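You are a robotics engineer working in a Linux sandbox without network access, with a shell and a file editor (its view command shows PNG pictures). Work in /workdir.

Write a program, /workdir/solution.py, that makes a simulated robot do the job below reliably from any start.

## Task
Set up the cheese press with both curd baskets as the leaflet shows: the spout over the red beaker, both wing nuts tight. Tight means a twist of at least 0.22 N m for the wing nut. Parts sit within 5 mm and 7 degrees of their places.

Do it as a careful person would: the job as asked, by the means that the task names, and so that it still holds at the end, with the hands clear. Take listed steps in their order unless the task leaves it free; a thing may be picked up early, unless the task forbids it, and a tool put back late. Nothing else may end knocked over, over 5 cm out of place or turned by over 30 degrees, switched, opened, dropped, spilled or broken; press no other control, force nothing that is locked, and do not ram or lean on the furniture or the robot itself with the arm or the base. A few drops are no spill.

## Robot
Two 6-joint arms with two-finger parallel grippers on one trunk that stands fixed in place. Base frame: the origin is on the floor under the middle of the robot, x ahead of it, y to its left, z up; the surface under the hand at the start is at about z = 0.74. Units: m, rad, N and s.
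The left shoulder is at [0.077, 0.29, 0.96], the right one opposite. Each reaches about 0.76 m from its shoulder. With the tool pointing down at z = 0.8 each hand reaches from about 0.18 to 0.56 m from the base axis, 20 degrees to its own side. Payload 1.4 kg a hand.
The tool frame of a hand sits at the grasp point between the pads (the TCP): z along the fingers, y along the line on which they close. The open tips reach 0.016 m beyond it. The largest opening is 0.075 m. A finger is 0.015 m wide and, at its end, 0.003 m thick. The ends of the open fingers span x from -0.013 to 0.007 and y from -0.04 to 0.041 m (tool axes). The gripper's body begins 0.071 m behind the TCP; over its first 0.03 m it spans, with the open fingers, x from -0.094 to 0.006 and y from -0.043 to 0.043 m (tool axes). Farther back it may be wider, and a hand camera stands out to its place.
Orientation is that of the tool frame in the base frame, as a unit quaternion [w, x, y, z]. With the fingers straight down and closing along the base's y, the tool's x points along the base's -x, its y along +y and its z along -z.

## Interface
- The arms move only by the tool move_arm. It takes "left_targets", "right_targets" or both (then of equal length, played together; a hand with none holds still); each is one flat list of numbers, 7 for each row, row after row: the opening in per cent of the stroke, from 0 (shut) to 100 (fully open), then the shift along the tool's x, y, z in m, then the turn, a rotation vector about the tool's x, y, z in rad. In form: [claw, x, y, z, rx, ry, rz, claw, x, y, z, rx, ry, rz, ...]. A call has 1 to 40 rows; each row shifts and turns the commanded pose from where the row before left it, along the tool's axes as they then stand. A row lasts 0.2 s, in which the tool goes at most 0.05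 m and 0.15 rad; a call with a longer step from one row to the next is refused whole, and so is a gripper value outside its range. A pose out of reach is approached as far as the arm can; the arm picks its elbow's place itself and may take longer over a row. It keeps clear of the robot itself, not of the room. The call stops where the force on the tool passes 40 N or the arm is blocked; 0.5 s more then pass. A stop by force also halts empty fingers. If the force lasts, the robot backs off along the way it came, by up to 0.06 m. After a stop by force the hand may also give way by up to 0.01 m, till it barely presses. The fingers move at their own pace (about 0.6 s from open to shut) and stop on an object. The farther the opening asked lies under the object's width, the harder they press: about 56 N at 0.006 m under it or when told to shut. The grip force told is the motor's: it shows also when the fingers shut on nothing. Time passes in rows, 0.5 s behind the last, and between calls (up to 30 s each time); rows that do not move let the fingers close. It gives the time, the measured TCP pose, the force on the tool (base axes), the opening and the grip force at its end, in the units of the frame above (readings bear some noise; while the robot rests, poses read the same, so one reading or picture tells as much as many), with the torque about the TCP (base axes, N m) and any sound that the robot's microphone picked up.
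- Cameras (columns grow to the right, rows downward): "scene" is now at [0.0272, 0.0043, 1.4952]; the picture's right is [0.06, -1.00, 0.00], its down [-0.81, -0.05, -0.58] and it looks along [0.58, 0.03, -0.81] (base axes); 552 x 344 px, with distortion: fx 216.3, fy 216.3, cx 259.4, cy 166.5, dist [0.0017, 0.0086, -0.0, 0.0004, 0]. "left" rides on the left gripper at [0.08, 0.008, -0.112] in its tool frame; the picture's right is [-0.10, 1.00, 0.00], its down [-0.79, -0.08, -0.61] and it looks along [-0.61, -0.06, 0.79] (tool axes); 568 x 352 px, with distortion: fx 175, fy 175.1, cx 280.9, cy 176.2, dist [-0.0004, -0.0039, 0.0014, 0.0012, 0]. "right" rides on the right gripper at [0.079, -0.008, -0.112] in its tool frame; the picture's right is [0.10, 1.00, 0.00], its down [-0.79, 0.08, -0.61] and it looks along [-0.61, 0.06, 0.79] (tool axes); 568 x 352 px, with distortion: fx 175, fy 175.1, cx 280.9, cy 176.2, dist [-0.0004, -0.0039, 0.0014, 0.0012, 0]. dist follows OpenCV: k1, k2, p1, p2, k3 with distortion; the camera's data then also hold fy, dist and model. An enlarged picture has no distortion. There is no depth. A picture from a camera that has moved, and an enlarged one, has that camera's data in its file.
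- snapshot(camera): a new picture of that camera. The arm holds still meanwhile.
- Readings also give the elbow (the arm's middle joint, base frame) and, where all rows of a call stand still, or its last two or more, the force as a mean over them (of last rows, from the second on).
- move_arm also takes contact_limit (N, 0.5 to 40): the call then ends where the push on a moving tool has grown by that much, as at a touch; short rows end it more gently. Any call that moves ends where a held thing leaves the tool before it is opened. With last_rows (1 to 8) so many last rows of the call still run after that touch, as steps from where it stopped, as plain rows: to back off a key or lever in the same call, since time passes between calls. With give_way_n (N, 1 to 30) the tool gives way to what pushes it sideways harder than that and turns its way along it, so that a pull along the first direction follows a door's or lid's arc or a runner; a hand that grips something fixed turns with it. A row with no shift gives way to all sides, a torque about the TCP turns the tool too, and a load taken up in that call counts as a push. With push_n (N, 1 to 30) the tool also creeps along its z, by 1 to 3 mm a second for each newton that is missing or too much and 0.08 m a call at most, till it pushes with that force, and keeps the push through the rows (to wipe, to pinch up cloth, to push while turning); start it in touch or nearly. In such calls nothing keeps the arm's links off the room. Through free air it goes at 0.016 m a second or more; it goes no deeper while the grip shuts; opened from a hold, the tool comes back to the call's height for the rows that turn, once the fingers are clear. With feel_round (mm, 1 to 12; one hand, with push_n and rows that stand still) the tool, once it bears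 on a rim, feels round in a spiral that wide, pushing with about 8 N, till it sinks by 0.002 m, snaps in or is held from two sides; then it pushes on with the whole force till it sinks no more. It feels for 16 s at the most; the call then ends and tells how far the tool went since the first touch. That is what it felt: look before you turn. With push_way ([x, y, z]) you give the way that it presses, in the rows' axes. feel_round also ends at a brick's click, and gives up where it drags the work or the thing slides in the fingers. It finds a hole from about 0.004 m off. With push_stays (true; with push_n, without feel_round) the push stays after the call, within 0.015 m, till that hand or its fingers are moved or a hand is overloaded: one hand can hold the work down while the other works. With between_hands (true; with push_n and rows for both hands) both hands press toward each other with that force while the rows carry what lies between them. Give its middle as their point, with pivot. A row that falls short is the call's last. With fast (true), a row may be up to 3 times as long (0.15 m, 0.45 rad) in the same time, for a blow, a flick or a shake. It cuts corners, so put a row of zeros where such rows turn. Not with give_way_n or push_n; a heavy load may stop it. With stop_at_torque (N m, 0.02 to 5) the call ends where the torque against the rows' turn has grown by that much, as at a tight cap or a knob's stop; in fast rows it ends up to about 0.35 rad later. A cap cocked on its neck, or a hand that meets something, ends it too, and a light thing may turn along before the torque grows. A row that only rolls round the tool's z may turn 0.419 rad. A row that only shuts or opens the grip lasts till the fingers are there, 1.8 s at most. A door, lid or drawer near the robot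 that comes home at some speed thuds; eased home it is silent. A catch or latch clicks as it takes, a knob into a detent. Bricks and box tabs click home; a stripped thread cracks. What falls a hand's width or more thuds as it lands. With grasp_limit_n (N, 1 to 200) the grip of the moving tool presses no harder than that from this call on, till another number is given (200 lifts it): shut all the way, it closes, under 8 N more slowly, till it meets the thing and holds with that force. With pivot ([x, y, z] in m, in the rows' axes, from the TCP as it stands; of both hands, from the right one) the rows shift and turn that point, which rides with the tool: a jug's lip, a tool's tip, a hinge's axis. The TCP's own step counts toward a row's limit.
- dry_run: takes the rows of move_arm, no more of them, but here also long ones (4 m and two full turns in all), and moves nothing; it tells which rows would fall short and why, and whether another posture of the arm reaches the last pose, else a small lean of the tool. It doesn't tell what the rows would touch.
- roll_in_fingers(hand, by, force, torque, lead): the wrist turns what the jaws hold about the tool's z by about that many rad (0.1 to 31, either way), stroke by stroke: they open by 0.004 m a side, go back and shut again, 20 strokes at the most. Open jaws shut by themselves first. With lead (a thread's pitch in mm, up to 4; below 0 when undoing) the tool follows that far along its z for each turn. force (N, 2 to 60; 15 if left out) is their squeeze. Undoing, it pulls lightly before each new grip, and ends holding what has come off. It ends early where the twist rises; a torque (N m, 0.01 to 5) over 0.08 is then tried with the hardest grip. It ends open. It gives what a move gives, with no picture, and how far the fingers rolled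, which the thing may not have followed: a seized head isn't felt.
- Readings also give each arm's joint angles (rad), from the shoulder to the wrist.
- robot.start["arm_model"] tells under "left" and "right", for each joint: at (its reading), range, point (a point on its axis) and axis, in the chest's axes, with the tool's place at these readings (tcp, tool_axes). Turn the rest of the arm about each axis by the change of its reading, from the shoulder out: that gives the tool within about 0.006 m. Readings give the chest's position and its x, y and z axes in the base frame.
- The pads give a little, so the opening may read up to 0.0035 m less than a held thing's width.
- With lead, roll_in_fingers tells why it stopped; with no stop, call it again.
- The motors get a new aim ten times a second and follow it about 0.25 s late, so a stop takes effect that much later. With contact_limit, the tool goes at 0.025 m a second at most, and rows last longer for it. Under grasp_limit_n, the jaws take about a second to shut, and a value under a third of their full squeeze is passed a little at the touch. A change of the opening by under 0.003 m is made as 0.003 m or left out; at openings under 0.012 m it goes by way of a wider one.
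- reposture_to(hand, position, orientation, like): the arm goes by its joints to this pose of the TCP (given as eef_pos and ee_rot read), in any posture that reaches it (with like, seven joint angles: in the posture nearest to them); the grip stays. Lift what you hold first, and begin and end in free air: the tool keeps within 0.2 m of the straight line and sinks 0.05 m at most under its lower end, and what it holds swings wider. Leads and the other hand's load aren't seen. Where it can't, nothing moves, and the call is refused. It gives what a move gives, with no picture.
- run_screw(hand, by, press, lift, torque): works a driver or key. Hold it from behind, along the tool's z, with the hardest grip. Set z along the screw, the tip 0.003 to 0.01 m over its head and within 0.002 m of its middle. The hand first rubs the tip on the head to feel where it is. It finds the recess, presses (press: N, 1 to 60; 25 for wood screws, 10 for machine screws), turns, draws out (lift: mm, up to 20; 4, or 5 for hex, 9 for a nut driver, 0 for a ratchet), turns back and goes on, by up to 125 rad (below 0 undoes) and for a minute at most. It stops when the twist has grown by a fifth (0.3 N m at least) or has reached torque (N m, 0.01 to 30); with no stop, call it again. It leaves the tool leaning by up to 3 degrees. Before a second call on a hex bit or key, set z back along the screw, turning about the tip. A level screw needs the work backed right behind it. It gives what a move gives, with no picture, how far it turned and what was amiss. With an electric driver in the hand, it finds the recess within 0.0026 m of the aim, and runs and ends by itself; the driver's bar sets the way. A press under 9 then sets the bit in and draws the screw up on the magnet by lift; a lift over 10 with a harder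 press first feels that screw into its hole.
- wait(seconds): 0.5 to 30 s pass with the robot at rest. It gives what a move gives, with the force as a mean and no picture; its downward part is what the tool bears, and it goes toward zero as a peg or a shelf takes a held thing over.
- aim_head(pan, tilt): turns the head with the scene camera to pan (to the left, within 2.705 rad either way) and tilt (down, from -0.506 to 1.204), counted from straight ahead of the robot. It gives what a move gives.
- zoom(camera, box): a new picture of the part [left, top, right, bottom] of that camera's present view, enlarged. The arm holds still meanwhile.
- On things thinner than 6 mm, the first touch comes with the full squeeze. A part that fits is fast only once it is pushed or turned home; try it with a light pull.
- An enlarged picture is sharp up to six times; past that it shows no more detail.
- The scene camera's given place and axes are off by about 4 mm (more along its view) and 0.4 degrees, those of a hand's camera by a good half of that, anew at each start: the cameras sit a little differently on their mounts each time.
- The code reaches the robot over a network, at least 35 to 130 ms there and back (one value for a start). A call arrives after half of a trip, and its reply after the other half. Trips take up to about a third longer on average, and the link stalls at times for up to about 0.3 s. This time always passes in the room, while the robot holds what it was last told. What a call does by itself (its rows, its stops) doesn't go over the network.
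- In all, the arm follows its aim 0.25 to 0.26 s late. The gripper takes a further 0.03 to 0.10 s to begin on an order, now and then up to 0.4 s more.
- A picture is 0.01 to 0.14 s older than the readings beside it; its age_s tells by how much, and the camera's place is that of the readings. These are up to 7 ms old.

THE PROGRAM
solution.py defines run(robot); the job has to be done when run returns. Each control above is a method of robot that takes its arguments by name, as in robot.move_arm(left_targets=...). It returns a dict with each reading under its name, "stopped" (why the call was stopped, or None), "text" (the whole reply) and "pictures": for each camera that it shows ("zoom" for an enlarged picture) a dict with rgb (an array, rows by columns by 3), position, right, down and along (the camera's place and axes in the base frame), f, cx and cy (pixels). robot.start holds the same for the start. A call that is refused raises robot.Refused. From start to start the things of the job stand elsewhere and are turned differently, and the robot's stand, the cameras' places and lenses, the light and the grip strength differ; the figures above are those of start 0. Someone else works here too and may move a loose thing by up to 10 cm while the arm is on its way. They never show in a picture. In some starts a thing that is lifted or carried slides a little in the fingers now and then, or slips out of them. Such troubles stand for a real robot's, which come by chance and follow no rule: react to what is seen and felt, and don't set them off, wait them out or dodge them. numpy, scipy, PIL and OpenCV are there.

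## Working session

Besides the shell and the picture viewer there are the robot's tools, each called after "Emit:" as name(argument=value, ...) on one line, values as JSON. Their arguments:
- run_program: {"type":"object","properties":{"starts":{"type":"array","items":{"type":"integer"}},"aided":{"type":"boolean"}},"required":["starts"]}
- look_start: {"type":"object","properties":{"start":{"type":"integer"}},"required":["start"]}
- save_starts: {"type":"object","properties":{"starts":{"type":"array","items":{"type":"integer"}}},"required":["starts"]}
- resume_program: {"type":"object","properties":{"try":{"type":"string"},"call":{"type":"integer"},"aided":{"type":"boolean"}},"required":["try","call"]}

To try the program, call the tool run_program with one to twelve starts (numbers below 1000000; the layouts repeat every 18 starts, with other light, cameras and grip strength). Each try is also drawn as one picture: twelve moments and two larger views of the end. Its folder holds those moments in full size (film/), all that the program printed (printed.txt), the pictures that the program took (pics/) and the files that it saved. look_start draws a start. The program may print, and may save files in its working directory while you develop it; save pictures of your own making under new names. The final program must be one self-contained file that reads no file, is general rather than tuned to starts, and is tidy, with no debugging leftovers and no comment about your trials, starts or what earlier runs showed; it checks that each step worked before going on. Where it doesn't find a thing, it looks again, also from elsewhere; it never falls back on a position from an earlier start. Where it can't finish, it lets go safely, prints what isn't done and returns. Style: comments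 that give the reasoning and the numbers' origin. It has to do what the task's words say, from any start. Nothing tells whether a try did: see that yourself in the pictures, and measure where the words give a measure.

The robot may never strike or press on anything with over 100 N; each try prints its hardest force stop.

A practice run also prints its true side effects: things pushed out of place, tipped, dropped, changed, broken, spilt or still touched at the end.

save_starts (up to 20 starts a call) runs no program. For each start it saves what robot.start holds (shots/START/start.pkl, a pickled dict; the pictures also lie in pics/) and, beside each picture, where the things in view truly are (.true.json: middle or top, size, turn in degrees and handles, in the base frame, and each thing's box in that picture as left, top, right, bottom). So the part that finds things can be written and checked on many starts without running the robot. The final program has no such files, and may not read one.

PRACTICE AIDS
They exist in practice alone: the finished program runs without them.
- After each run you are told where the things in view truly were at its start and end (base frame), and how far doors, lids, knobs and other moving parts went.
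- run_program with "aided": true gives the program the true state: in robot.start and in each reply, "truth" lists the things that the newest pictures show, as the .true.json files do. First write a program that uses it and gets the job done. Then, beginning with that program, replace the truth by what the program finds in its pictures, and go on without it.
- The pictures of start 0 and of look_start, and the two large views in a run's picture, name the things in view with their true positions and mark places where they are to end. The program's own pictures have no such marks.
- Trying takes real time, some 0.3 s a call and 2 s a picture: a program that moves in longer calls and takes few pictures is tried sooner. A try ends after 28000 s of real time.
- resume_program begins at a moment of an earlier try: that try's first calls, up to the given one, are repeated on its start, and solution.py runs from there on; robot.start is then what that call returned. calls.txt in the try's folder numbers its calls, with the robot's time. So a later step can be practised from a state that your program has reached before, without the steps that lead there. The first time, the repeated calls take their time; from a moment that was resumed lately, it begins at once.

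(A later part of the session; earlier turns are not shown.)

```bash
cd /workdir; sed -n 900,1380p solution.py
```

```text
        curve = np.minimum(before[best] - 2 * here[best] + after[best], -1e-6)
        offset = steps[best[1]] + (0.25 * (before[best] - after[best]) / curve).clip(-0.5, 0.5)
        return offset, self.strength(here[best]) * peaks[best]


class Fit:
    """Fits a model's visible edge points to a picture, near an expected pose."""

    def __init__(self, picture, expected, doubt, outline, rough):
        self.picture, self.expected = picture, expected
        self.doubt = doubt + np.eye(6) * 1e-12
        self.prior = np.linalg.inv(self.doubt)
        self.points, self.tangents, self.edges = outline
        self.distance = np.median(carry(expected, self.points)[:, 2])
        # The edges' places are good to under a pixel, the model only to its roughness.
        self.blur = np.hypot(0.6, rough * picture.f / self.distance)
        trials = [self.refine(pose) for pose in self.rough_poses()]
        _, self.score, self.pose = max(trials, key=lambda trial: trial[0])

    def linearise(self, pose):
        """The points' pixels, the edges' normals, and the pixels' change for a small step."""
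        local = carry(pose, self.points)
        pixels = self.picture.project(local)
        slope = np.concatenate([np.broadcast_to(np.eye(2), (len(local), 2, 2)),
                                -local[:, :2, None] / local[:, 2:, None]], 2)
        slope = (slope * (self.picture.f / local[:, 2:, None])) @ pose[:3, :3]
        along = (slope @ self.tangents[..., None])[..., 0]
        normals = along[:, ::-1] * [-1, 1] / (length(along)[:, None] + 1e-9)
        return pixels, normals, np.concatenate([slope, np.cross(self.points[:, None], slope)], 2)

    def rough_poses(self):
        """Draws poses from the doubt and narrows them down on ever finer edge maps."""
        pixels, normals, moves = (part[::len(self.points) // 120 + 1]
                                  for part in self.linearise(self.expected))
        across = np.einsum('ni,nij->nj', normals, moves)
        stiffness = across.T @ across / len(across)
        direction = np.round(np.arctan2(normals[:, 1], normals[:, 0]) * DIRECTIONS / np.pi)
        spread = np.sqrt(np.trace(stiffness @ self.doubt))
        steps = np.zeros((1, 6))
        scatter = 2 * self.doubt
        for level in range(int(np.clip(np.log2(spread / 3 + 1e-9), 0, 4)), -1, -1):
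            fresh = RANDOM.normal(size=(1500, 6)) @ np.linalg.cholesky(scatter).T
            steps = np.concatenate([steps, steps[np.arange(1500) % len(steps)] + fresh])
            strengths = self.picture.edge_map(level)
            at = np.rint((pixels + np.einsum('nij,kj->kni', moves, steps, optimize=True))
                         / 2 ** level).astype(int).clip(0, np.array(strengths.shape[1::-1]) - 1)
            merit = strengths[at[..., 1], at[..., 0], direction.astype(int) % DIRECTIONS].mean(1)
            ranked = steps[np.argsort(self.penalty(steps) - merit)[:300]]
            kept = []
            while len(ranked) and len(kept) < (12 if level else 5):
                kept.append(ranked[0])
                apart = ranked - ranked[0]
                ranked = ranked[((apart @ stiffness) * apart).sum(1) > (1.5 * 2 ** level) ** 2]
            steps = np.array(kept)
            scatter = np.linalg.inv(self.prior / 2 + stiffness / (0.8 * 2 ** level) ** 2)
        return self.expected @ nudge(np.concatenate([steps, np.zeros((1, 6))]))

    def penalty(self, steps):
        """A pose five standard deviations off has to match a twentieth of its edges better."""
        return 0.002 * ((steps @ self.prior) * steps).sum(-1)

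    def residuals(self, pose, reach):
        pixels, normals, moves = self.linearise(pose)
        offset, strength = self.picture.nearest_edges(pixels, normals, reach)
        return np.einsum('ni,nij->nj', normals, moves), offset, strength

    def refine(self, pose):
        for reach in (5, 4, 3, 3):
            jacobian, offset, strength = self.residuals(pose, reach)
            so_far, step = gap(self.expected, pose), np.zeros(6)
            for _ in range(4):
                miss = (offset - jacobian @ step) / (self.blur * reach / 3)
                weighted = jacobian.T * (strength / (1 + miss ** 2) ** 1.5)
                step = np.linalg.solve(weighted @ jacobian + self.prior,
                                       weighted @ offset - self.prior @ so_far)
            pose = pose @ nudge(step)
        score = np.mean(strength * np.exp(-0.5 * ((offset - jacobian @ step) / self.blur) ** 2))
        return score - self.penalty(gap(self.expected, pose)), score, pose

    def evidence(self):
        """Information and pull at the fitted pose.

        Each edge as a whole may lie off by the blur, and no fit is trusted below 0.1 mm and
        0.1 degrees; without that, hundreds of points would claim far too much.
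        """
        jacobian, offset, strength = self.residuals(self.pose, 3)
        weight = strength / (1 + (offset / self.blur) ** 2) ** 1.5 / 0.6 ** 2
        both = np.column_stack([jacobian, offset])
        member = self.edges == np.unique(self.edges)[:, None]
        sums = member @ (both * weight[:, None])
        normal = (both.T * weight) @ both - sums.T / (member @ weight + 2 / self.blur ** 2) @ sums
        floor = np.diag(sigmas(0.1, 0.1, 0.1, 0.1) ** 2)
        capped = np.linalg.solve(np.eye(6) + normal[:6, :6] @ floor, normal[:6])
        return capped[:, :6], capped[:, 6]


# ---------------------------------------------------------------------------- world

FAR = 0.05      # clearances are told apart only up to here
FOUND = 0.4     # a true fit finds 0.55 to 0.95 of a part's edges, a chance one under 0.3


class World:
    """The belief with its members: looking at things, and keeping clear of them."""

    def __init__(self, robot):
        self.robot = robot
        self.belief = Belief()
        self.arms = [Arm(robot, self.belief, side) for side in ('left', 'right')]
        for arm in self.arms:
            arm.camera = Camera(robot, self.belief, robot.start['pictures'][arm.side], arm)
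        # With the head set so, the whole table is in view; it stays, so its errors stay too.
        robot.aim_head(pan=0.1, tilt=0.9)
        self.scene = Camera(robot, self.belief, robot.snapshot(camera='scene')['pictures']['scene'])
        self.table = Thing(self.belief, CHASSIS, rise(TABLE))
        self.things, self.troubles = [self.table], 0
        self.missing = [Thing(self.belief, model, np.eye(4))
                        for model, kind in KINDS.items() for _ in range(kind.count)]

    @contextmanager
    def imagining(self, ghosts):
        things, self.things = self.things, [*self.things, *ghosts]
        try:
            yield
        finally:
            self.things = things

    def lose(self, thing):
        self.things.remove(thing)
        self.missing.append(thing)
        thing.last, thing.vague = thing.pose(), False

    def regain(self, thing):
        self.missing.remove(thing)
        self.things.append(thing)

    def all(self, model):
        return [thing for thing in self.things if thing.model is model]

    def other(self, arm):
        return self.arms[arm is self.arms[0]]

    def hidden(self, points, eye, ignore=(), arms=None):
        """Which points are hidden from the eye, by things or by the arms."""
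        hidden = np.zeros(len(points), bool)
        rays = points - eye
        reach = length(rays)
        rays /= reach[:, None]

        def crossed(centres, radii):
            along = (rays @ (centres - eye).T).clip(0, reach[:, None])
            return length(eye + along[..., None] * rays[:, None] - centres) < radii

        for arm in self.arms if arms is None else arms:
            centres, radii = arm.balls(arm.joints, arm.width, LIMBS + SHOULDER)
            others = length(centres - eye) > 0.04   # not the camera's own case and stalk
            hidden |= crossed(centres[others], radii[others] + 2.5 * MM).any(1)
        for thing in self.things:
            pose, model = thing.pose(), thing.model
            if thing not in ignore and crossed(carry(pose, model.middle)[None], model.radius).any():
                back = inverse(pose)
                hidden |= model.hides(carry(back, points), carry(back, eye))
        return hidden

    def outline(self, camera, thing, picture=None):
        """The thing's edge points in the camera's view or in a picture, and their share of all."""
        pose, eye = thing.pose(), camera.pose()[:3, 3]
        outline = thing.model.outline(carry(inverse(pose), eye), (picture or camera).f)
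        points = carry(pose, outline[0])
        if picture:
            seen = picture.inside(picture.project(carry(inverse(camera.pose()), points)))
        else:
            pixels = camera.pixels(points)
            seen = np.all((pixels > 0) & (pixels < camera.size), 1)
        seen[seen] = ~self.hidden(points[seen], eye, [thing])
        return [part[seen][::seen.sum() // 500 + 1] for part in outline], seen.mean()

    def look(self, camera, things, around=None):
        """Takes one picture of the things, or of the points given, and learns from it.

        Returns each thing's score (the share of its edges found), or None if it is out of view.
        """
        if around is None:
            around = np.concatenate([carry(thing.pose(), self.outline(camera, thing)[0][0])
                                     for thing in things])
        if len(around) < 2:
            return [None] * len(things)
        picture = self.picture(camera, things[0], around)
        return [self.recognise(picture, thing) for thing in things]

    def picture(self, camera, thing, around):
        """An enlarged picture of these points, with a margin for the doubt about the thing."""
        pixels = camera.pixels(around)
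        doubt = self.belief.doubt(camera, thing)
        margin = 3 + 2 * camera.f * np.sqrt(np.trace(doubt[:3, :3])) / length(
            around.mean(0) - camera.pose()[:3, 3])
        return camera.enlarge(pixels.min(0) - margin, pixels.max(0) + margin)

    def fit(self, picture, thing, jolt=0):
        outline, share = self.outline(picture.camera, thing, picture)
        if len(outline[0]) < 18:
            return None
        fit = Fit(picture, self.belief.relative(picture.camera, thing)[0],
                  self.belief.doubt(picture.camera, thing) + jolt, outline, thing.model.rough)
        fit.share = share
        return fit

    def recognise(self, picture, thing):
        """Fits the thing and learns from it.  A clearly better fit farther off means a jolt."""
        fit = self.fit(picture, thing)
        if not fit:
            return None
        # A few points match anywhere, and a rod alone cannot tell a jolt from a flaw in its width.
        telling = fit.share > 0.15 if thing.model is PRESS else len(fit.points) > 40
        if fit.score < 2 * FOUND and telling:
            jolt = (thing.doubts(4, 4, 7, 7) if thing.parent in self.arms
                    else thing.doubts(1, 1, 1, 1) if thing.parent not in (None, self.table)
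                    else thing.rests(4, 5) if thing.model is PRESS else thing.doubts(4, 2, 3, 5))
            jolted = self.fit(picture, thing, jolt)
            if jolted.score > max(fit.score, FOUND) + 0.12:
                thing.loosen(jolt)
                fit = jolted
        if fit.score > FOUND:
            self.belief.fuse(picture.camera, thing, fit.pose, *fit.evidence())
        return fit.score

    def suppose(self, camera, thing, poses, others=(), least=FOUND, share=0):
        """Looks for the thing in several poses on its parent, and then for the others.

        It is found if it has the least score where this share of its edges is in view.
        """
        around = np.concatenate([carry(thing.pose() @ inverse(thing.local) @ pose, thing.model.hull)
                                 for pose in poses])
        picture, first, scores = self.picture(camera, thing, around), thing.local, []
        for thing.local in poses:
            fit = self.fit(picture, thing)
            possible = (fit and fit.share > share
                        and not self.overlaps(thing, camera.pose() @ fit.pose))
            scores.append(fit.score if possible else 0)
        if max(scores) <= least:
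            thing.local = first
            return False
        thing.local = poses[np.argmax(scores)]
        for part in (thing, *others):
            self.recognise(picture, part)
        return True

    def overlaps(self, thing, pose):
        """Whether a good part of the thing would be inside others: then their edges were fitted."""
        others = [other for other in self.things if other is not thing]
        points = carry(pose, thing.model.inside)[:, None]
        return np.mean(self.clearance(points, 0, others) < 0) > 0.25

    def sees(self, camera, thing):
        return (self.look(camera, [thing])[0] or 0) > FOUND

    def confirms(self, arm, thing, share):
        """False if a camera has this share of the thing's edges in view, yet none finds it."""
        missed = False
        for camera in (arm.camera, self.scene):
            score = self.look(camera, [thing])[0]
            if score is not None and score > FOUND:
                return True
            missed |= score is not None and self.outline(camera, thing)[1] > share
        return not missed

    def clearance(self, centres, radii, things):
        """For each row of balls: the least distance to these things, up to FAR."""
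        least = np.full(centres.shape[:-1], FAR) + radii
        for thing in things:
            pose, model = thing.pose(), thing.model
            near = length(centres - carry(pose, model.middle)) < model.radius + least
            if near.any():
                distance = model.distance(carry(inverse(pose), centres[near]))
                least[near] = np.minimum(least[near], distance)
        return (least - radii).min(-1)

    def room(self, arm, joints, width):
        """Clearance of the arm and of what it holds, in each of these postures."""
        centres, radii = arm.balls(joints, width)
        if arm.held:
            load = arm.held.model.hull
            centres = np.concatenate([centres, carry(arm.links(joints)[-1] @ arm.held.local,
                                                     load)], 1)
            radii = np.r_[radii, np.full(len(load), 2 * MM)]
        room = self.clearance(centres, radii, [t for t in self.things if t is not arm.held])
        # A missing part may stand anywhere; the baskets are the tallest.
        floor = TABLE + (BASKET.height if self.missing else 0)
        room = np.min([room, (centres[..., 2] - radii).min(1) - floor,
                       arm.own_room(joints, width)], 0)
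        other = self.other(arm)
        balls = other.balls(other.joints, other.width, LIMBS + SHOULDER)
        for centre, radius in zip(*(part[2 * len(FINGER) - 1::2] for part in balls)):
            if length(centres[:, 0] - centre).min() < 0.45:
                room = np.minimum(room, (length(centres - centre) - radii).min(1) - radius - 0.02)
        return room

    def route(self, arm, goal):
        """Postures from here to the goal and the room at each, by a tree from either end."""
        width = arm.width if arm.held else max(arm.width, arm.opening)
        ends = np.array([arm.aim(), goal])
        end_room = self.room(arm, ends, width)
        lean = tilt(arm.links(ends)[-1] @ arm.held.local).max() if arm.held else None

        def passable(joints):
            # Near the ends there cannot be more room than at them.
            eased = end_room - 2 * MM + 0.12 * travel_cost(joints[:, None], ends)
            good = self.room(arm, joints, width) > np.minimum(wanted * MM, eased.min(1))
            if arm.held:
                good &= tilt(arm.links(joints)[-1] @ arm.held.local) < lean + 15 * DEG
            return good

        def between(a, b):
            return np.linspace(a, b, int(travel_cost(a, b) / 0.012) + 2)[1:]

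        def joined(a, b):
            return passable(between(a, b)[::4]).all() and passable(between(a, b)).all()

        trees = [[ends[0]]], [[ends[1]]]    # each entry is a chain of postures from that end
        for wanted in (25, 25, 18, 12, 12, 8, 8):
            fresh = self.waypoints(arm, ends)
            fresh = fresh[passable(fresh)][:40]
            for node in [goal, *fresh[travel_cost(fresh[:, None], ends).sum(1).argsort()]]:
                chains = []
                for tree in trees:
                    nearest = sorted(tree[1:], key=lambda chain: travel_cost(chain[-1], node))
                    chain = next((c for c in tree[:1] + nearest[:3] if joined(c[-1], node)), None)
                    if chain:
                        tree.append(chain + [node])
                        chains.append(chain)
                if len(chains) == 2:
                    stops = chains[0] + [node] + chains[1][::-1]
                    path = np.concatenate([between(a, b) for a, b in zip(stops, stops[1:])])
                    return path, self.room(arm, path, width)
        raise Trouble(f'the {arm.side} arm finds no free way')

    def waypoints(self, arm, ends, count=400):
        """Random postures above and between the ends, which keep a load level."""
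        tools = arm.links(ends)[-1][RANDOM.integers(2, size=count)]
        places = arm.links(ends[0] + RANDOM.beta(0.4, 0.4, (count, 1)) * (ends[1] - ends[0]))[-1]
        scatter = RANDOM.uniform(0, 1, count) ** 1.5
        tools = spin(Z, RANDOM.normal(0, 1.2 * scatter)) @ tools
        if not arm.held:
            tools = tools @ spin(Y, RANDOM.normal(0, 0.6 * scatter))
        tools[:, :3, 3] = places[:, :3, 3] + RANDOM.normal(0, 0.1, (count, 3)) * scatter[:, None]
        tools[:, 2, 3] += RANDOM.uniform(0, 0.25, count)
        # From a tight place the way out is mostly straight up, or straight back.
        steps, at = RANDOM.uniform(0.01, 0.05) * np.arange(1, 5)[:, None], arm.links(ends)[-1]
        joints = arm.solve(np.concatenate([*rise(steps) @ at, *at @ rise(-steps), tools]))
        return joints[leeway(joints) > 0.02]

    def travel(self, arm, goal):
        """Takes the arm to a tool pose or to joint readings, slower where there is less room."""
        goal = arm.reach(goal) if np.ndim(goal) == 2 else np.asarray(goal, float)
        arm.lead[:] = 0
        path, room = self.route(arm, goal)
        # The arm cuts corners by about a third of a row, as it follows 0.25 s late.
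        arm.follow(path, np.clip(0.8 * room, 8 * MM, 30 * MM if arm.held else 40 * MM))


# ---------------------------------------------------------------------------- search
# A part is first guessed by its tint, then proved by its edges in an enlarged picture.

# Each tint is log(red / green) and log(green / blue), less the blue table's, which takes out the
# light's colour.  The parts are of two woods.
BLUE, PALE, WOOD, BRASS, RED, UNSEEN = 1, 2, 4, 8, 16, 32   # bits, as a pixel may have two
TINTS = [(BLUE, (0, 0)), (PALE, (0.22, 0.3)), (WOOD, (0.36, 0.56)), (WOOD, (0.53, 0.73)),
         (BRASS, (0.43, 1.1)), (RED, (0.8, 0.2))]


class Kind:
    """What to search for: so many of a model, of this tint, alike after a turn by period.

    marks are the points that have to show the tint, and in_view is the share of them that leaves
    its turn beyond doubt.  rests are the ways that it may rest (degrees about its x), and levels
    (mm) the heights that it may rest at.  A rival is a part that could pass for it.  Where the
    part is thin, its tint may blur with the table's into another, the fringe.
    """

    def __init__(self, model, count, tint, period, in_view=0.6, marks=None, rests=(0,),
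                 levels=(0,), rival=None, fringe=0):
        self.model, self.count, self.tint, self.in_view = model, count, tint, in_view
        self.rival, self.fringe, self.small = rival, fringe, int(len(levels) > 1)
        self.marks = model.inside if marks is None else marks
        self.points = np.concatenate([model.inside[:50], self.marks[-50:]])
        turns = spin(Z, np.arange(0, max(period, 1), 15) * DEG)
        poses = np.concatenate([turns[:1 if model.round and not rest else None]
                                @ spin(X, rest * DEG) for rest in rests])
        foot = carry(poses, model.core) * [1, 1, 0]
        foot[:, 2] = carry(poses, model.hull)[..., 2].min(1) * (tilt(poses) > 1)
        self.poses, self.levels = shift(-foot) @ poses, TABLE + np.multiply(levels, MM)
        self.spacing = np.clip(length(model.inside[:, :2]).max() / 10, 2 * MM, 10 * MM)
        around = model.middle + RANDOM.uniform(-1.6, 1.6, (4000, 3)) * model.radius
        self.around = around[abs(model.distance(around) - 3 * self.spacing) < 1.5 * self.spacing]


# In the order of search: a part that could pass for another comes after it, as does a part that
# may lie on another.  A nut stands, lies on its hub, or leans from its hub onto both wings.
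SMALL = (0, 8, 16, PLINTH, 204)     # the table, the parts board, its rails, the press, its bar
# Where the washers would show if the board were the other way round.
BARE = np.concatenate([WASHER.inside[:25] + [0, -y * MM, 0.01] for y in RAILS])
KINDS = {kind.model: kind for kind in (
    Kind(PRESS, 1, WOOD, 360), Kind(LEAFLET, 1, PALE, 360), Kind(BASKET, 2, PALE, 0),
    Kind(TRAY, 1, PALE, 360, in_view=0.7, marks=Model('spout', TRAY.shapes[-1:]).inside),
    Kind(PLATE, 1, PALE, 0), Kind(BAR, 1, WOOD, 180, rival=BOARD),
    Kind(FOLLOWER, 2, WOOD, 0), Kind(BOARD, 1, WOOD, 360, marks=BARE), Kind(BEAKER, 1, RED, 0),
    Kind(WASHER, 2, PALE, 0, levels=SMALL),
    Kind(NUT, 2, BRASS, 360, in_view=0.8, rests=(0, 90, 118), levels=SMALL, fringe=WOOD))}
# After a fall, these two may lie on their sides, from where their usual grasps can right them.
TOPPLED = {model: Kind(model, 0, KINDS[model].tint, 360, rests=(0, 90), levels=(0, PLINTH))
           for model in (BEAKER, BASKET)}


class Search:
    """Searches one camera's whole view."""

    def __init__(self, world, camera, zoom):
        self.world, self.camera = world, camera
        self.picture = camera.panorama(zoom)
        logs = np.log(self.picture.smooth + 2)
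        tints = logs[..., :2] - logs[..., 1:]
        bluish = tints[::4, ::4].reshape(-1, 2)
        tints -= np.median([(-0.15, -0.17), *bluish[bluish.sum(1) < -0.1]], 0)
        names, palette = zip(*TINTS)
        tints = np.uint8(names)[np.array([length(row[:, None] - palette).argmin(1)
                                          for row in tints])]
        # Glare washes a tint out, so there it may also be the next richer one.
        glare = (self.picture.smooth.max(-1) > 240) & (tints & (PALE | WOOD) > 0)
        tints[glare] |= tints[glare] << 1
        blue = cv2.erode(np.uint8(tints == BLUE), np.ones((9, 9)))
        self.table = np.zeros_like(blue)
        if blue.any():
            cv2.fillConvexPoly(self.table, cv2.convexHull(cv2.findNonZero(blue)), 1)
        parts = [thing for thing in world.things if thing is not world.table]
        tints[self.mask(lambda points, eye: world.hidden(points, eye, parts), 2)] = UNSEEN
        self.tints = tints, tints.copy()    # for the large parts and for the small ones
        for thing in parts:
            self.strike_out(thing)

    def behind(self, pixels, level):
        """The points at this level that lie behind the pixels, 1.6 m off at most."""
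        rays = np.insert((pixels - self.picture.centre) / self.picture.f, 2, 1, -1)
        pose = self.camera.pose()
        rays, drop = rays @ pose[:3, :3].T / length(rays)[..., None], level - pose[2, 3]
        return pose[:3, 3] + rays * drop / np.minimum(rays[..., 2:], drop / 1.6)

    def mask(self, hides, margin=1):
        """The pixels where the table is hidden, with a margin of so many times 5 pixels."""
        grid = np.stack(np.meshgrid(*[np.arange(2, size, 5) for size in self.picture.size]), -1)
        eye = self.camera.pose()[:3, 3]
        coarse = np.uint8([hides(row, eye) for row in self.behind(grid, TABLE)])
        coarse = cv2.dilate(coarse, None, iterations=margin)
        return cv2.resize(coarse, self.table.shape[::-1], interpolation=cv2.INTER_NEAREST) > 0

    def strike_out(self, thing):
        """A known thing tells nothing more, but small parts may still lie on a wooden base."""
        back, model = inverse(thing.pose()), thing.model
        mask = self.mask(lambda points, eye: model.hides(carry(back, points), carry(back, eye)))
        large, small = self.tints
        large[mask] = UNSEEN
        if model in (PRESS, BOARD, BAR):
            small[mask & (small & (PALE | WOOD) == WOOD)] = BLUE
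        else:
            small[mask] = UNSEEN

    def pixels(self, points):
        return self.picture.project(carry(inverse(self.camera.pose()), points))

    def tints_at(self, kind, points):
        """The tints that the points show, and which of them are the kind's own."""
        pixels = self.pixels(points)
        x, y = np.moveaxis(np.rint(pixels).astype(int).clip(0, self.picture.size - 1), -1, 0)
        tints = np.where(self.picture.inside(pixels, 0), self.tints[kind.small][y, x], UNSEEN)
        return tints, tints & (kind.tint | kind.fringe) > 0

    def merits(self, kind, pose, places):
        """Up to 1 where the part, shifted there, shows its tint with the table's all round it."""
        tints, own = self.tints_at(kind, places[:, None] + carry(pose, kind.points))
        merits = own.mean(1) + 0.4 * (tints == UNSEEN).mean(1)
        fair = (merits > 0.4) & own.any(1)
        if fair.any():
```

```bash
cd /workdir; sed -n 1380,1780p solution.py
```

```text
        if fair.any():
            eye = carry(inverse(pose), self.camera.pose()[:3, 3] - places[fair].mean(0))
            around = kind.around[~kind.model.hides(kind.around, eye)
                                 & ~kind.model.hides(kind.around, 2 * kind.model.middle - eye)]
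            tints, own = self.tints_at(kind, places[fair, None] + carry(pose, around[:80]))
            merits[fair] -= 0.5 * own.mean(1) + 0.1 * (tints != BLUE).mean(1)
        return merits * fair

    def guesses(self, kind):
        """Poses on a grid near the tint, best first, with their merits and their levels."""
        world = self.world
        near = cv2.dilate(self.tints[kind.small] & kind.tint, np.ones((9, 9))) * self.table
        rows = [np.zeros((0, 5))]   # the merit, the turn's number and the place
        for level in kind.levels:
            cells = np.rint(self.behind(np.argwhere(near)[:, ::-1], level) / kind.spacing)
            cells = np.unique(cells[:, 0] + 1j * cells[:, 1]) * kind.spacing
            places = np.stack([cells.real, cells.imag, np.full(len(cells), level)], 1)
            if level > TABLE:   # there has to be a top face to rest on
                under, over = (world.clearance(places[:, None] + [0, 0, z], 0, world.things)
                               for z in (-4 * MM, 10 * MM))
                places = places[(under < 0) & (over > 8 * MM)]
            for some in np.array_split(places, len(places) // 2000 + 1):
                for number, pose in enumerate(kind.poses):
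                    merits = self.merits(kind, pose, some)
                    rows.append(np.c_[merits, [number] * len(some), some][merits > 0.4])
        rows = np.concatenate(rows)
        rows = rows[np.argsort(-rows[:, 0])[:20000]]
        return shift(rows[:, 2:]) @ kind.poses[rows[:, 1].astype(int)], rows[:, 0], rows[:, 4]

    def leads(self, kind):
        """For each likely place, best first: its best poses, one for each turn."""
        poses, merits, feet = self.guesses(kind)
        middles = self.behind(self.pixels(carry(poses, kind.model.core)), TABLE)
        leads, least = [], 0.7 * merits.max(initial=0) * (not kind.small)
        while len(poses) and merits[0] > least and len(leads) < 4 + 4 * kind.small:
            apart = length(middles - middles[0]) / kind.spacing
            # Along a line of sight, a part rests on the first top face that there is.
            rival = (apart < 8) & (merits > merits[0] - 0.15)
            near = poses[(apart < 8) & (feet > feet[rival].max() - 4 * MM)]
            firsts = np.unique(near[:, :3, :3].round(2) + 0, axis=0, return_index=True)[1]
            leads.append(near[np.sort(firsts)[:10]])
            poses, merits, feet, middles = (part[apart > 12]
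                                            for part in (poses, merits, feet, middles))
        return leads

    def suppose(self, thing, pose):
        thing.put(None, pose, np.zeros((6, 6)))
        thing.loosen(thing.rests(KINDS[thing.model].spacing / MM + 1, 9))

    def trial(self, thing, kind, picture, pose):
        """Fits the thing near the pose.  Returns the fit's worth, whether it is proof, and more."""
        self.suppose(thing, pose)
        fit = self.world.fit(picture, thing)
        if not fit:
            return 0, False, pose, None
        seen = self.camera.pose() @ fit.pose
        worth = fit.score + self.merits(kind, seen, np.zeros((1, 3)))[0]
        tints, own = self.tints_at(kind, carry(seen, kind.marks))
        # True finds reach 1.35 to 1.95 in edges and tints together, others 1.15.
        return worth, (fit.score > FOUND + 0.1 and worth > 1.2 and own.mean() > 0.5
                       and np.mean(tints != UNSEEN) > kind.in_view), pose, fit

    def find(self, thing, kind):
        """Puts a missing thing into the world if it is found; else returns where it might be."""
        world, trials = self.world, []
        leads = self.leads(kind)
        for poses in leads:
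            pixels = self.camera.pixels(carry(poses[0], kind.model.hull * 1.3))
            picture = self.camera.enlarge(pixels.min(0) - 4, pixels.max(0) + 4)
            rivals = [self.trial(rival, KINDS[kind.rival], picture, poses[0] @ spin(Z, turn))[0]
                      for rival in world.missing if rival.model is kind.rival
                      for turn in (90 * DEG, 270 * DEG)]
            trials += [trial for trial in (self.trial(thing, kind, picture, pose) for pose in poses)
                       if trial[0] > max(rivals, default=0)]
            if kind.small and any(proved and worth > 1.4 for worth, proved, *_ in trials):
                break
        _, proved, pose, fit = max(trials, key=lambda trial: trial[0], default=[False] * 4)
        if not proved:
            return [carry(poses[0], kind.model.core) for poses in leads]
        self.suppose(thing, pose)
        thing.loosen(thing.rests(30, 30))
        world.belief.fuse(self.camera, thing, fit.pose, *fit.evidence())
        world.regain(thing)
        self.strike_out(thing)
        return []


# ---------------------------------------------------------------------------- grasps
# A tool that points straight down reaches only 0.37 m at the rods' height, so every pinch comes
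# in many leans about its closing line, which stays level.

LEANS = np.r_[-50:30:10, 30:61:5] * DEG
HOVER = 0.04    # the hand comes and goes by this much straight up


def aloft(tool, height):
    """The tool raised; right at the shoulder plate it also comes forward, clear of its edge."""
    forward = max(height - 0.02, 0) / 2 * (tool[..., 0, 3] < 0.195)
    return rise(height) @ shift(np.multiply.outer(forward, [1, 0, 0])) @ tool


def toppled(thing, pose):
    """Whether its wall would curve over the fingers' way down, so that they come along its axis."""
    return thing.model in TOPPLED and tilt(pose) > 30 * DEG


class Pinch:
    """A family of grasps on one kind of part, as tool poses in the part's axes.

    tools has one row for each turn that leaves the part looking the same, so a part taken by
    one entry of a column may be set down by any other.  widths (mm) bound the opening that
    tells of a good hold.  A scraping pinch first sets the fingertips on the table.  A rough one
    leaves it to chance how the part comes to lie in the fingers.
    """

    def __init__(self, model, tools, symmetry, widths, opening, force=200, burden=0, scrapes=False,
                 rough=False):
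        self.widths, self.opening = np.multiply(widths, MM), opening * MM
        self.force, self.burden, self.scrapes, self.rough = force, burden, scrapes or rough, rough
        balls = hand_balls(self.opening)
        tools = tools.reshape(-1, 4, 4)
        free = [(model.distance(carry(tool, balls[:, :3])) - balls[:, 3]).min() > 1 * MM
                for tool in tools]
        self.turns = spin(Z, np.arange(symmetry) * 2 * np.pi / symmetry)[:, None]
        self.tools = self.turns @ tools[free]

    def fits(self, width):
        return self.widths[0] < width < self.widths[1]


def pinches_at(places, floor, headings=(0,)):
    """Tool poses over the places (mm), with the fingers' lowest corner at the floor's height."""
    leaning = spin(Y, -LEANS) @ DOWN @ shift(-PAD)
    leaning = rise(floor * MM - carry(leaning, TIP_CORNERS)[..., 2].min(1)) @ leaning
    places = shift([(x * MM, y * MM, 0) for x, y in places])
    return places[:, None, None] @ spin(Z, np.multiply(headings, DEG))[:, None] @ leaning


def rim_pinch(model, radius, floor, symmetry=36, **options):
    tools = pinches_at([(0, radius)], floor, (0, 180))
    if symmetry == 1:
        tools = spin(Z, np.arange(0, 360, 10) * DEG)[:, None, None, None] @ tools
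    return Pinch(model, tools, symmetry, (0.3, 8), 18, **options)


def all_round(height, line, overlap):
    """Tool poses all round a closing line at this height (mm) on the nut's axis.

    The fingertips reach by overlap (mm) beyond that line.  A nut that lies is pinched near
    whichever corner of the fingertips is then the lower one.
    """
    tools = rise(height * MM) @ line @ spin(Y, np.arange(0, 360, 5) * DEG)[:, None]
    lower = tools[..., 1, 0] * np.sign(tools[..., 1, 2])    # the sine of the lean
    return tools @ shift(np.multiply.outer(np.interp(lower, [-0.3, 0, 0.3], [2, 0, -4]),
                                           [MM, 0, 0]) - [0, 0, (16 - overlap) * MM])


ACROSS_WINGS, ALONG_THREAD = spin(Z, np.pi / 2), spin(X, np.array([[[90]], [[-90]]]) * DEG)
PINCHES = {
    BEAKER: [Pinch(BEAKER, pinches_at([(0, 0)], 16), 36, (39, 47), 60, force=15),
             rim_pinch(BEAKER, 21, 22, force=15, burden=0.5),
             Pinch(BEAKER, rise(17 * MM) @ spin(Y, np.r_[40:120:15, -40:-120:-15] * DEG)
                   @ shift(-PAD), 36, (39, 47), 60, force=15, burden=2)],    # for when it lies
    TRAY: [rim_pinch(TRAY, 53.7, 7, symmetry=1)],
    PLATE: [rim_pinch(PLATE, 53.7, 14)],
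    BASKET: [rim_pinch(BASKET, 46, 36)],
    FOLLOWER: [Pinch(FOLLOWER, pinches_at([(0, 0)], 15), 36, (37, 46), 58)],
    BAR: [Pinch(BAR, pinches_at([(-x, 0), (x, 0)], 4), 2, (30, 37), 52, burden=(x / 45) ** 2)
          for x in (5, 20, 40, 60)],
    WASHER: [Pinch(WASHER, pinches_at([(0, 0)], -4), 36, (18, 26), 36, force=25),
             Pinch(WASHER, pinches_at([(0, 0)], 1.5), 36, (18, 26), 36, force=25, burden=3,
                   scrapes=True)],
    NUT: [Pinch(NUT, all_round(15.5, ACROSS_WINGS, 10), 2, (38, 47), 58, force=35),
          Pinch(NUT, all_round(15.5, ACROSS_WINGS, 5.5), 2, (38, 47), 58, force=35, burden=1),
          Pinch(NUT, all_round(14, ACROSS_WINGS, 3), 2, (38, 47), 58, force=35, burden=4),
          Pinch(NUT, all_round(10, ALONG_THREAD, 5.5), 2, (8, 24), 42, force=35, burden=2)]}
# For a small part that none of these reaches: from any side, and if need be with less overlap.
ROUGH = {model: [Pinch(model, pinches_at({(-aside, 0), (aside, 0)}, model.core[2] / MM - depth), 24,
                       (2, 47), opening, force=35, burden=aside / 2 + 7 - depth, rough=True)
                 for aside, depth in product((0, 6), (7, 4, 1.5))]
         for model, opening in ((NUT, 58), (WASHER, 38))}


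def hand_room(world, arm, joints, opening, ignore, caution):
    """The hand's clearance from all but one thing; negative where it would touch the table."""
    centres, radii = arm.balls(joints, opening)
    # The fingertips are placed to a millimetre; parts farther from them need more room.
    radii = radii + caution * np.r_[(0.016 - hand_balls(0)[:, 2]) / 20, [0.01] * 10].clip(0, 0.01)
    room = np.full(len(joints), -1.0)
    above = (centres[..., 2] - radii).min(1) > TABLE
    room[above] = world.clearance(centres[above], radii,
                                  [thing for thing in world.things if thing is not ignore])
    # The robot checks the commanded pose, which leads the tool by some millimetres.
    own = arm.own_room(joints[room > 0], opening) - (3 + 6 * caution) * MM
    room[room > 0] = np.minimum(room[room > 0], own)
    return room


def hand_costs(world, arm, tools, opening, ignore, hover, caution=1):
    """How awkward each tool pose is, by reach, room, lean and view; infinite if it will not do."""
    shape, tools = tools.shape[:-2], tools.reshape(-1, 4, 4)
    costs = np.full(len(tools), np.inf)
    joints = arm.solve(np.stack([aloft(tools, height) for height in sorted({0, hover / 2, hover})]))
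    slack, room = leeway(joints).min(0), np.full(len(tools), FAR)
    fit = np.flatnonzero(slack > 0.04 * caution)
    for level in joints:
        room[fit] = np.minimum(room[fit],
                               hand_room(world, arm, level[fit], opening, ignore, caution))
        fit = fit[room[fit] > 1 * MM]
    lean = np.arccos(-tools[fit, 2, 2].clip(-1, 1))
    eyes = carry(aloft(tools[fit], hover / 2), arm.camera.local[:3, 3])
    blind = CHASSIS.hides(tools[fit, :3, 3] - [0.01, 0, TABLE], eyes - [0.01, 0, TABLE])
    costs[fit] = (0.06 / slack[fit] + 3 * MM / room[fit] + lean ** 2
                  + 0.3 * (tools[fit, 2, 0] > 0.1) + 3 * blind)
    return costs.reshape(shape)


def best_tools(world, arm, thing, pose, tools, opening, hover=HOVER, caution=1, tips=(0,),
               spins=(0,)):
    """With the part at this pose: the cost of the best entry in each column, and that entry.

    The part may also be tipped about the closing line by any of the tips, and turned about its
    own axis by any of the spins (degrees).
    """
    tips = np.multiply(tips, DEG)[:, None, None]
    tipping = nudge(tips[..., None] * tools[..., :3, 1] @ np.eye(3, 6, 3))
    tools = spin(Z, np.multiply(spins, DEG))[:, None, None, None] @ tipping @ tools
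    costs = hand_costs(world, arm, pose @ tools, opening, thing, hover, caution) + 10 * tips ** 2
    if toppled(thing, pose):
        costs += hand_costs(world, arm, pose @ rise(HOVER) @ tools, opening, thing, 0, caution) / 4
    costs = costs.reshape(-1, costs.shape[-1])
    best = costs.argmin(0), np.arange(costs.shape[1])
    return costs[best], tools.reshape(*costs.shape, 4, 4)[best]


class Station:
    """A pose of a part, with the best grasp of each column there, for both arms."""

    def __init__(self, world, thing, pose, burden=0, pinches=PINCHES, **freedom):
        self.costs, self.tools = {}, {}
        for key in product(world.arms, pinches[thing.model]):
            arm, pinch = key
            costs, self.tools[key] = best_tools(world, arm, thing, pose, pinch.tools, pinch.opening,
                                                **freedom)
            # After a trouble, chance has a say, so that the same grasp is not tried forever.
            whim = world.troubles * (RANDOM.random() + RANDOM.random(len(costs)) / 2) / 2
            self.costs[key] = costs + (pinch.burden + burden) / 2 + whim

    def least(self):
        return min(costs.min() for costs in self.costs.values())


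class Carry:
    """The cheapest grasp that takes a part from one station to another."""

    def __init__(self, start, end):
        totals = {key: start.costs[key] + end.costs[key] for key in start.costs}
        key = self.arm, self.pinch = min(totals, key=lambda key: totals[key].min())
        column = totals[key].argmin()
        self.cost, self.tool = totals[key][column], start.tools[key][column]


HAND_OVER = 4   # the cost of one more grasp, on the scale of hand_costs


def next_station(start, spots, end, toll):
    """The cost of the cheapest way from start to end by any of the spots, and its next station.

    The way without any spot costs a toll.
    """
    stations = [start, *spots, end]
    costs = np.array([np.concatenate(list(station.costs.values())) for station in stations])
    legs = np.array([(row + costs).min(1) for row in costs]) + HAND_OVER
    legs[-1, 0] += toll
    total, before = dijkstra(legs, indices=len(stations) - 1, return_predecessors=True)
    return total[0], stations[max(before[0], 0)]


# ---------------------------------------------------------------------------- wing nuts
# The hand straddles the nut with its closing line level, shuts, and swings clockwise about the rod.
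# It holds the nut by the wings' tips, or by the hub with the wings between the fingers.  At any
# other angle the shutting fingers would wedge the nut round, and with a tight nut the whole press.

PITCH = 1.25 * MM   # of an M8 thread
STRADDLE = 58 * MM
NOTCH = 5 * DEG     # a swing is planned in such steps
# The twist (N m) beyond that of free running at which the nut is tight.  It is about twice what
# the task asks, as the motors tell it only roughly; the press turns on the table at about 1.
TIGHT = 0.42


class Swing:
    """One hand's swing about a nut.

    Far from the shoulder the wrist's ranges allow it only if the lean changes on the way.
    """

    def __init__(self, world, arm, nut):
        self.arm, self.nut = arm, nut
        bearing = np.arctan2(*(nut.pose() - arm.foot)[1::-1, 3])
        headings, leans = bearing - np.arange(-30, 31) * NOTCH, np.arange(17) * NOTCH
        tools = self.poses(headings[:, None], leans)
        costs = hand_costs(world, arm, tools, STRADDLE, nut, 0)
        costs[arm.solve(tools)[..., 2] < -0.72] = np.inf    # a swing overshoots at the elbow
        changes = np.abs(np.subtract.outer(leans, leans)) / NOTCH
        tolls = np.where(changes < 2.5, 0.05 * changes ** 2, np.inf)
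        best, paths = (0, []), [(0, [])] * len(leans)
        for row, gains in enumerate(1 - costs / 10):
            offers = np.array([worth for worth, _ in paths]) - tolls
            paths = [(offer.max() + gain, paths[offer.argmax()][1] + [(row, column)])
                     if gain > -np.inf else (0, [])
                     for column, (offer, gain) in enumerate(zip(offers, gains))]
            best = max(best, *paths)
        rows, columns = np.array(best[1] or [(0, 0)]).T
        # From 100 degrees on, two strokes make half a turn, so only the best 110 are used.
        count = min(len(rows), 23)
        window = np.convolve(costs[rows, columns], np.ones(count), 'valid')
        kept = slice(window.argmin(), window.argmin() + count)
        self.start, self.leans = headings[rows[kept][0]], leans[columns[kept]]
        self.span, self.cost = (count - 1) * NOTCH, window.min() / count
        self.swung = self.span / 2

    def poses(self, headings, leans):
        """Tool poses with the fingers' lowest corner 3 mm over the washer, centred on the hub."""
        beyond = np.interp(leans, np.array([0, 30, 45, 65, 90]) * DEG, [-7.5, -3, 1, 8, 12])
        above = np.interp(leans, np.array([60, 90]) * DEG, [3, 7])
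        return (shift(self.nut.pose()[:3, 3]) @ spin(Z, headings)
                @ shift(np.stack([beyond, 0 * beyond, above], -1) * MM)
                @ spin(Y, -leans) @ DOWN @ shift(-TIP_CORNERS[0]))

    def tool(self, swung):
        """The tool's pose (or poses) after it has swung so far."""
        return self.poses(self.start - swung,
                          np.interp(swung, np.arange(len(self.leans)) * NOTCH, self.leans))

    def move(self, end, sink=0):
        swung = np.linspace(self.swung, end, int(abs(end - self.swung) / NOTCH) + 2)[1:]
        self.swung = end
        self.arm.sweep(rise(-sink) @ self.tool(swung), 12 * MM)

    def enter(self):
        """Centres the open fingers round the nut; they clear its wings by 7 mm."""
        self.arm.settle(self.tool(self.swung), within=1 * MM)
        if length(self.arm.miss(self.tool(self.swung), PAD)) > 7 * MM:
            raise Trouble('a finger is caught on the wing nut')

    def clear(self):
        """The tool's pose when it is drawn back from the nut."""
        return self.tool(self.swung) @ rise(-0.03)

    def bite(self):
        """Swings back as far as a hold can be had, and shuts.  Returns the wings' play there.

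        The tips hold with the wings -6 to 5 degrees ahead of the closing line.  The hub holds
        from 75 to 102 degrees; under load the wings then fall back to 66, against the fingers.
        """
        ahead = (self.start + np.pi / 2 - heading(self.nut.pose()) + 6 * DEG) % np.pi - 6 * DEG
        by_tips = ahead < 75 * DEG
        self.move(max(0, ahead - (5 if by_tips else 102) * DEG))
        self.enter()
        self.arm.grip(0, grasp_limit_n=200)
        if self.arm.width < 1.5 * MM:
            raise Trouble('the fingers missed the wing nut on its rod')
        return 0 if by_tips else ahead - self.swung - 66 * DEG

    def stroke(self, step, sink, twists):
        """Turns the nut on, feeling after each step.  Returns how far, and whether it is tight.

        The hand aims lower by sink, to keep a nut down till its thread has taken.
        twists gathers the readings, most of which are those of free running.  At its stop the
        nut and the wrist together yield a degree for 0.08 N m.
        """
        arm, play = self.arm, self.bite()
        first, width, twist, strained = self.swung, arm.width, 0, 0
        with suppress(Slip):
            if sink:
                self.move(first, sink)
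            # The limit on strained steps is for a press that turns before the twist is reached.
            while self.swung < self.span and twist < TIGHT and strained < play + 16 * DEG:
                size = step if twist < TIGHT / 3 else 2 * DEG
                self.move(min(self.span, self.swung + size), sink)
                twist = arm.wrench[5] - np.median(twists)
                twists.append(arm.wrench[5])
                strained = strained + size if twist > TIGHT / 2 else 0
        tight = abs(arm.width - width) < 3 * MM and (
            twist > TIGHT or twist > 0.7 * TIGHT and strained > play + 16 * DEG)
        turned = self.swung - first
        arm.grip(STRADDLE)
        self.nut.local = self.nut.local @ rise(-PITCH * turned / (2 * np.pi))
        self.move(self.span / 2)
        return turned, tight


# ---------------------------------------------------------------------------- finding the parts

def parked(arm):
    return np.array([1.5 * arm.sign, 0, -0.1, -0.3, 0, 0])


class Surveyor(World):
    """Finds the parts and the arms' errors."""
```

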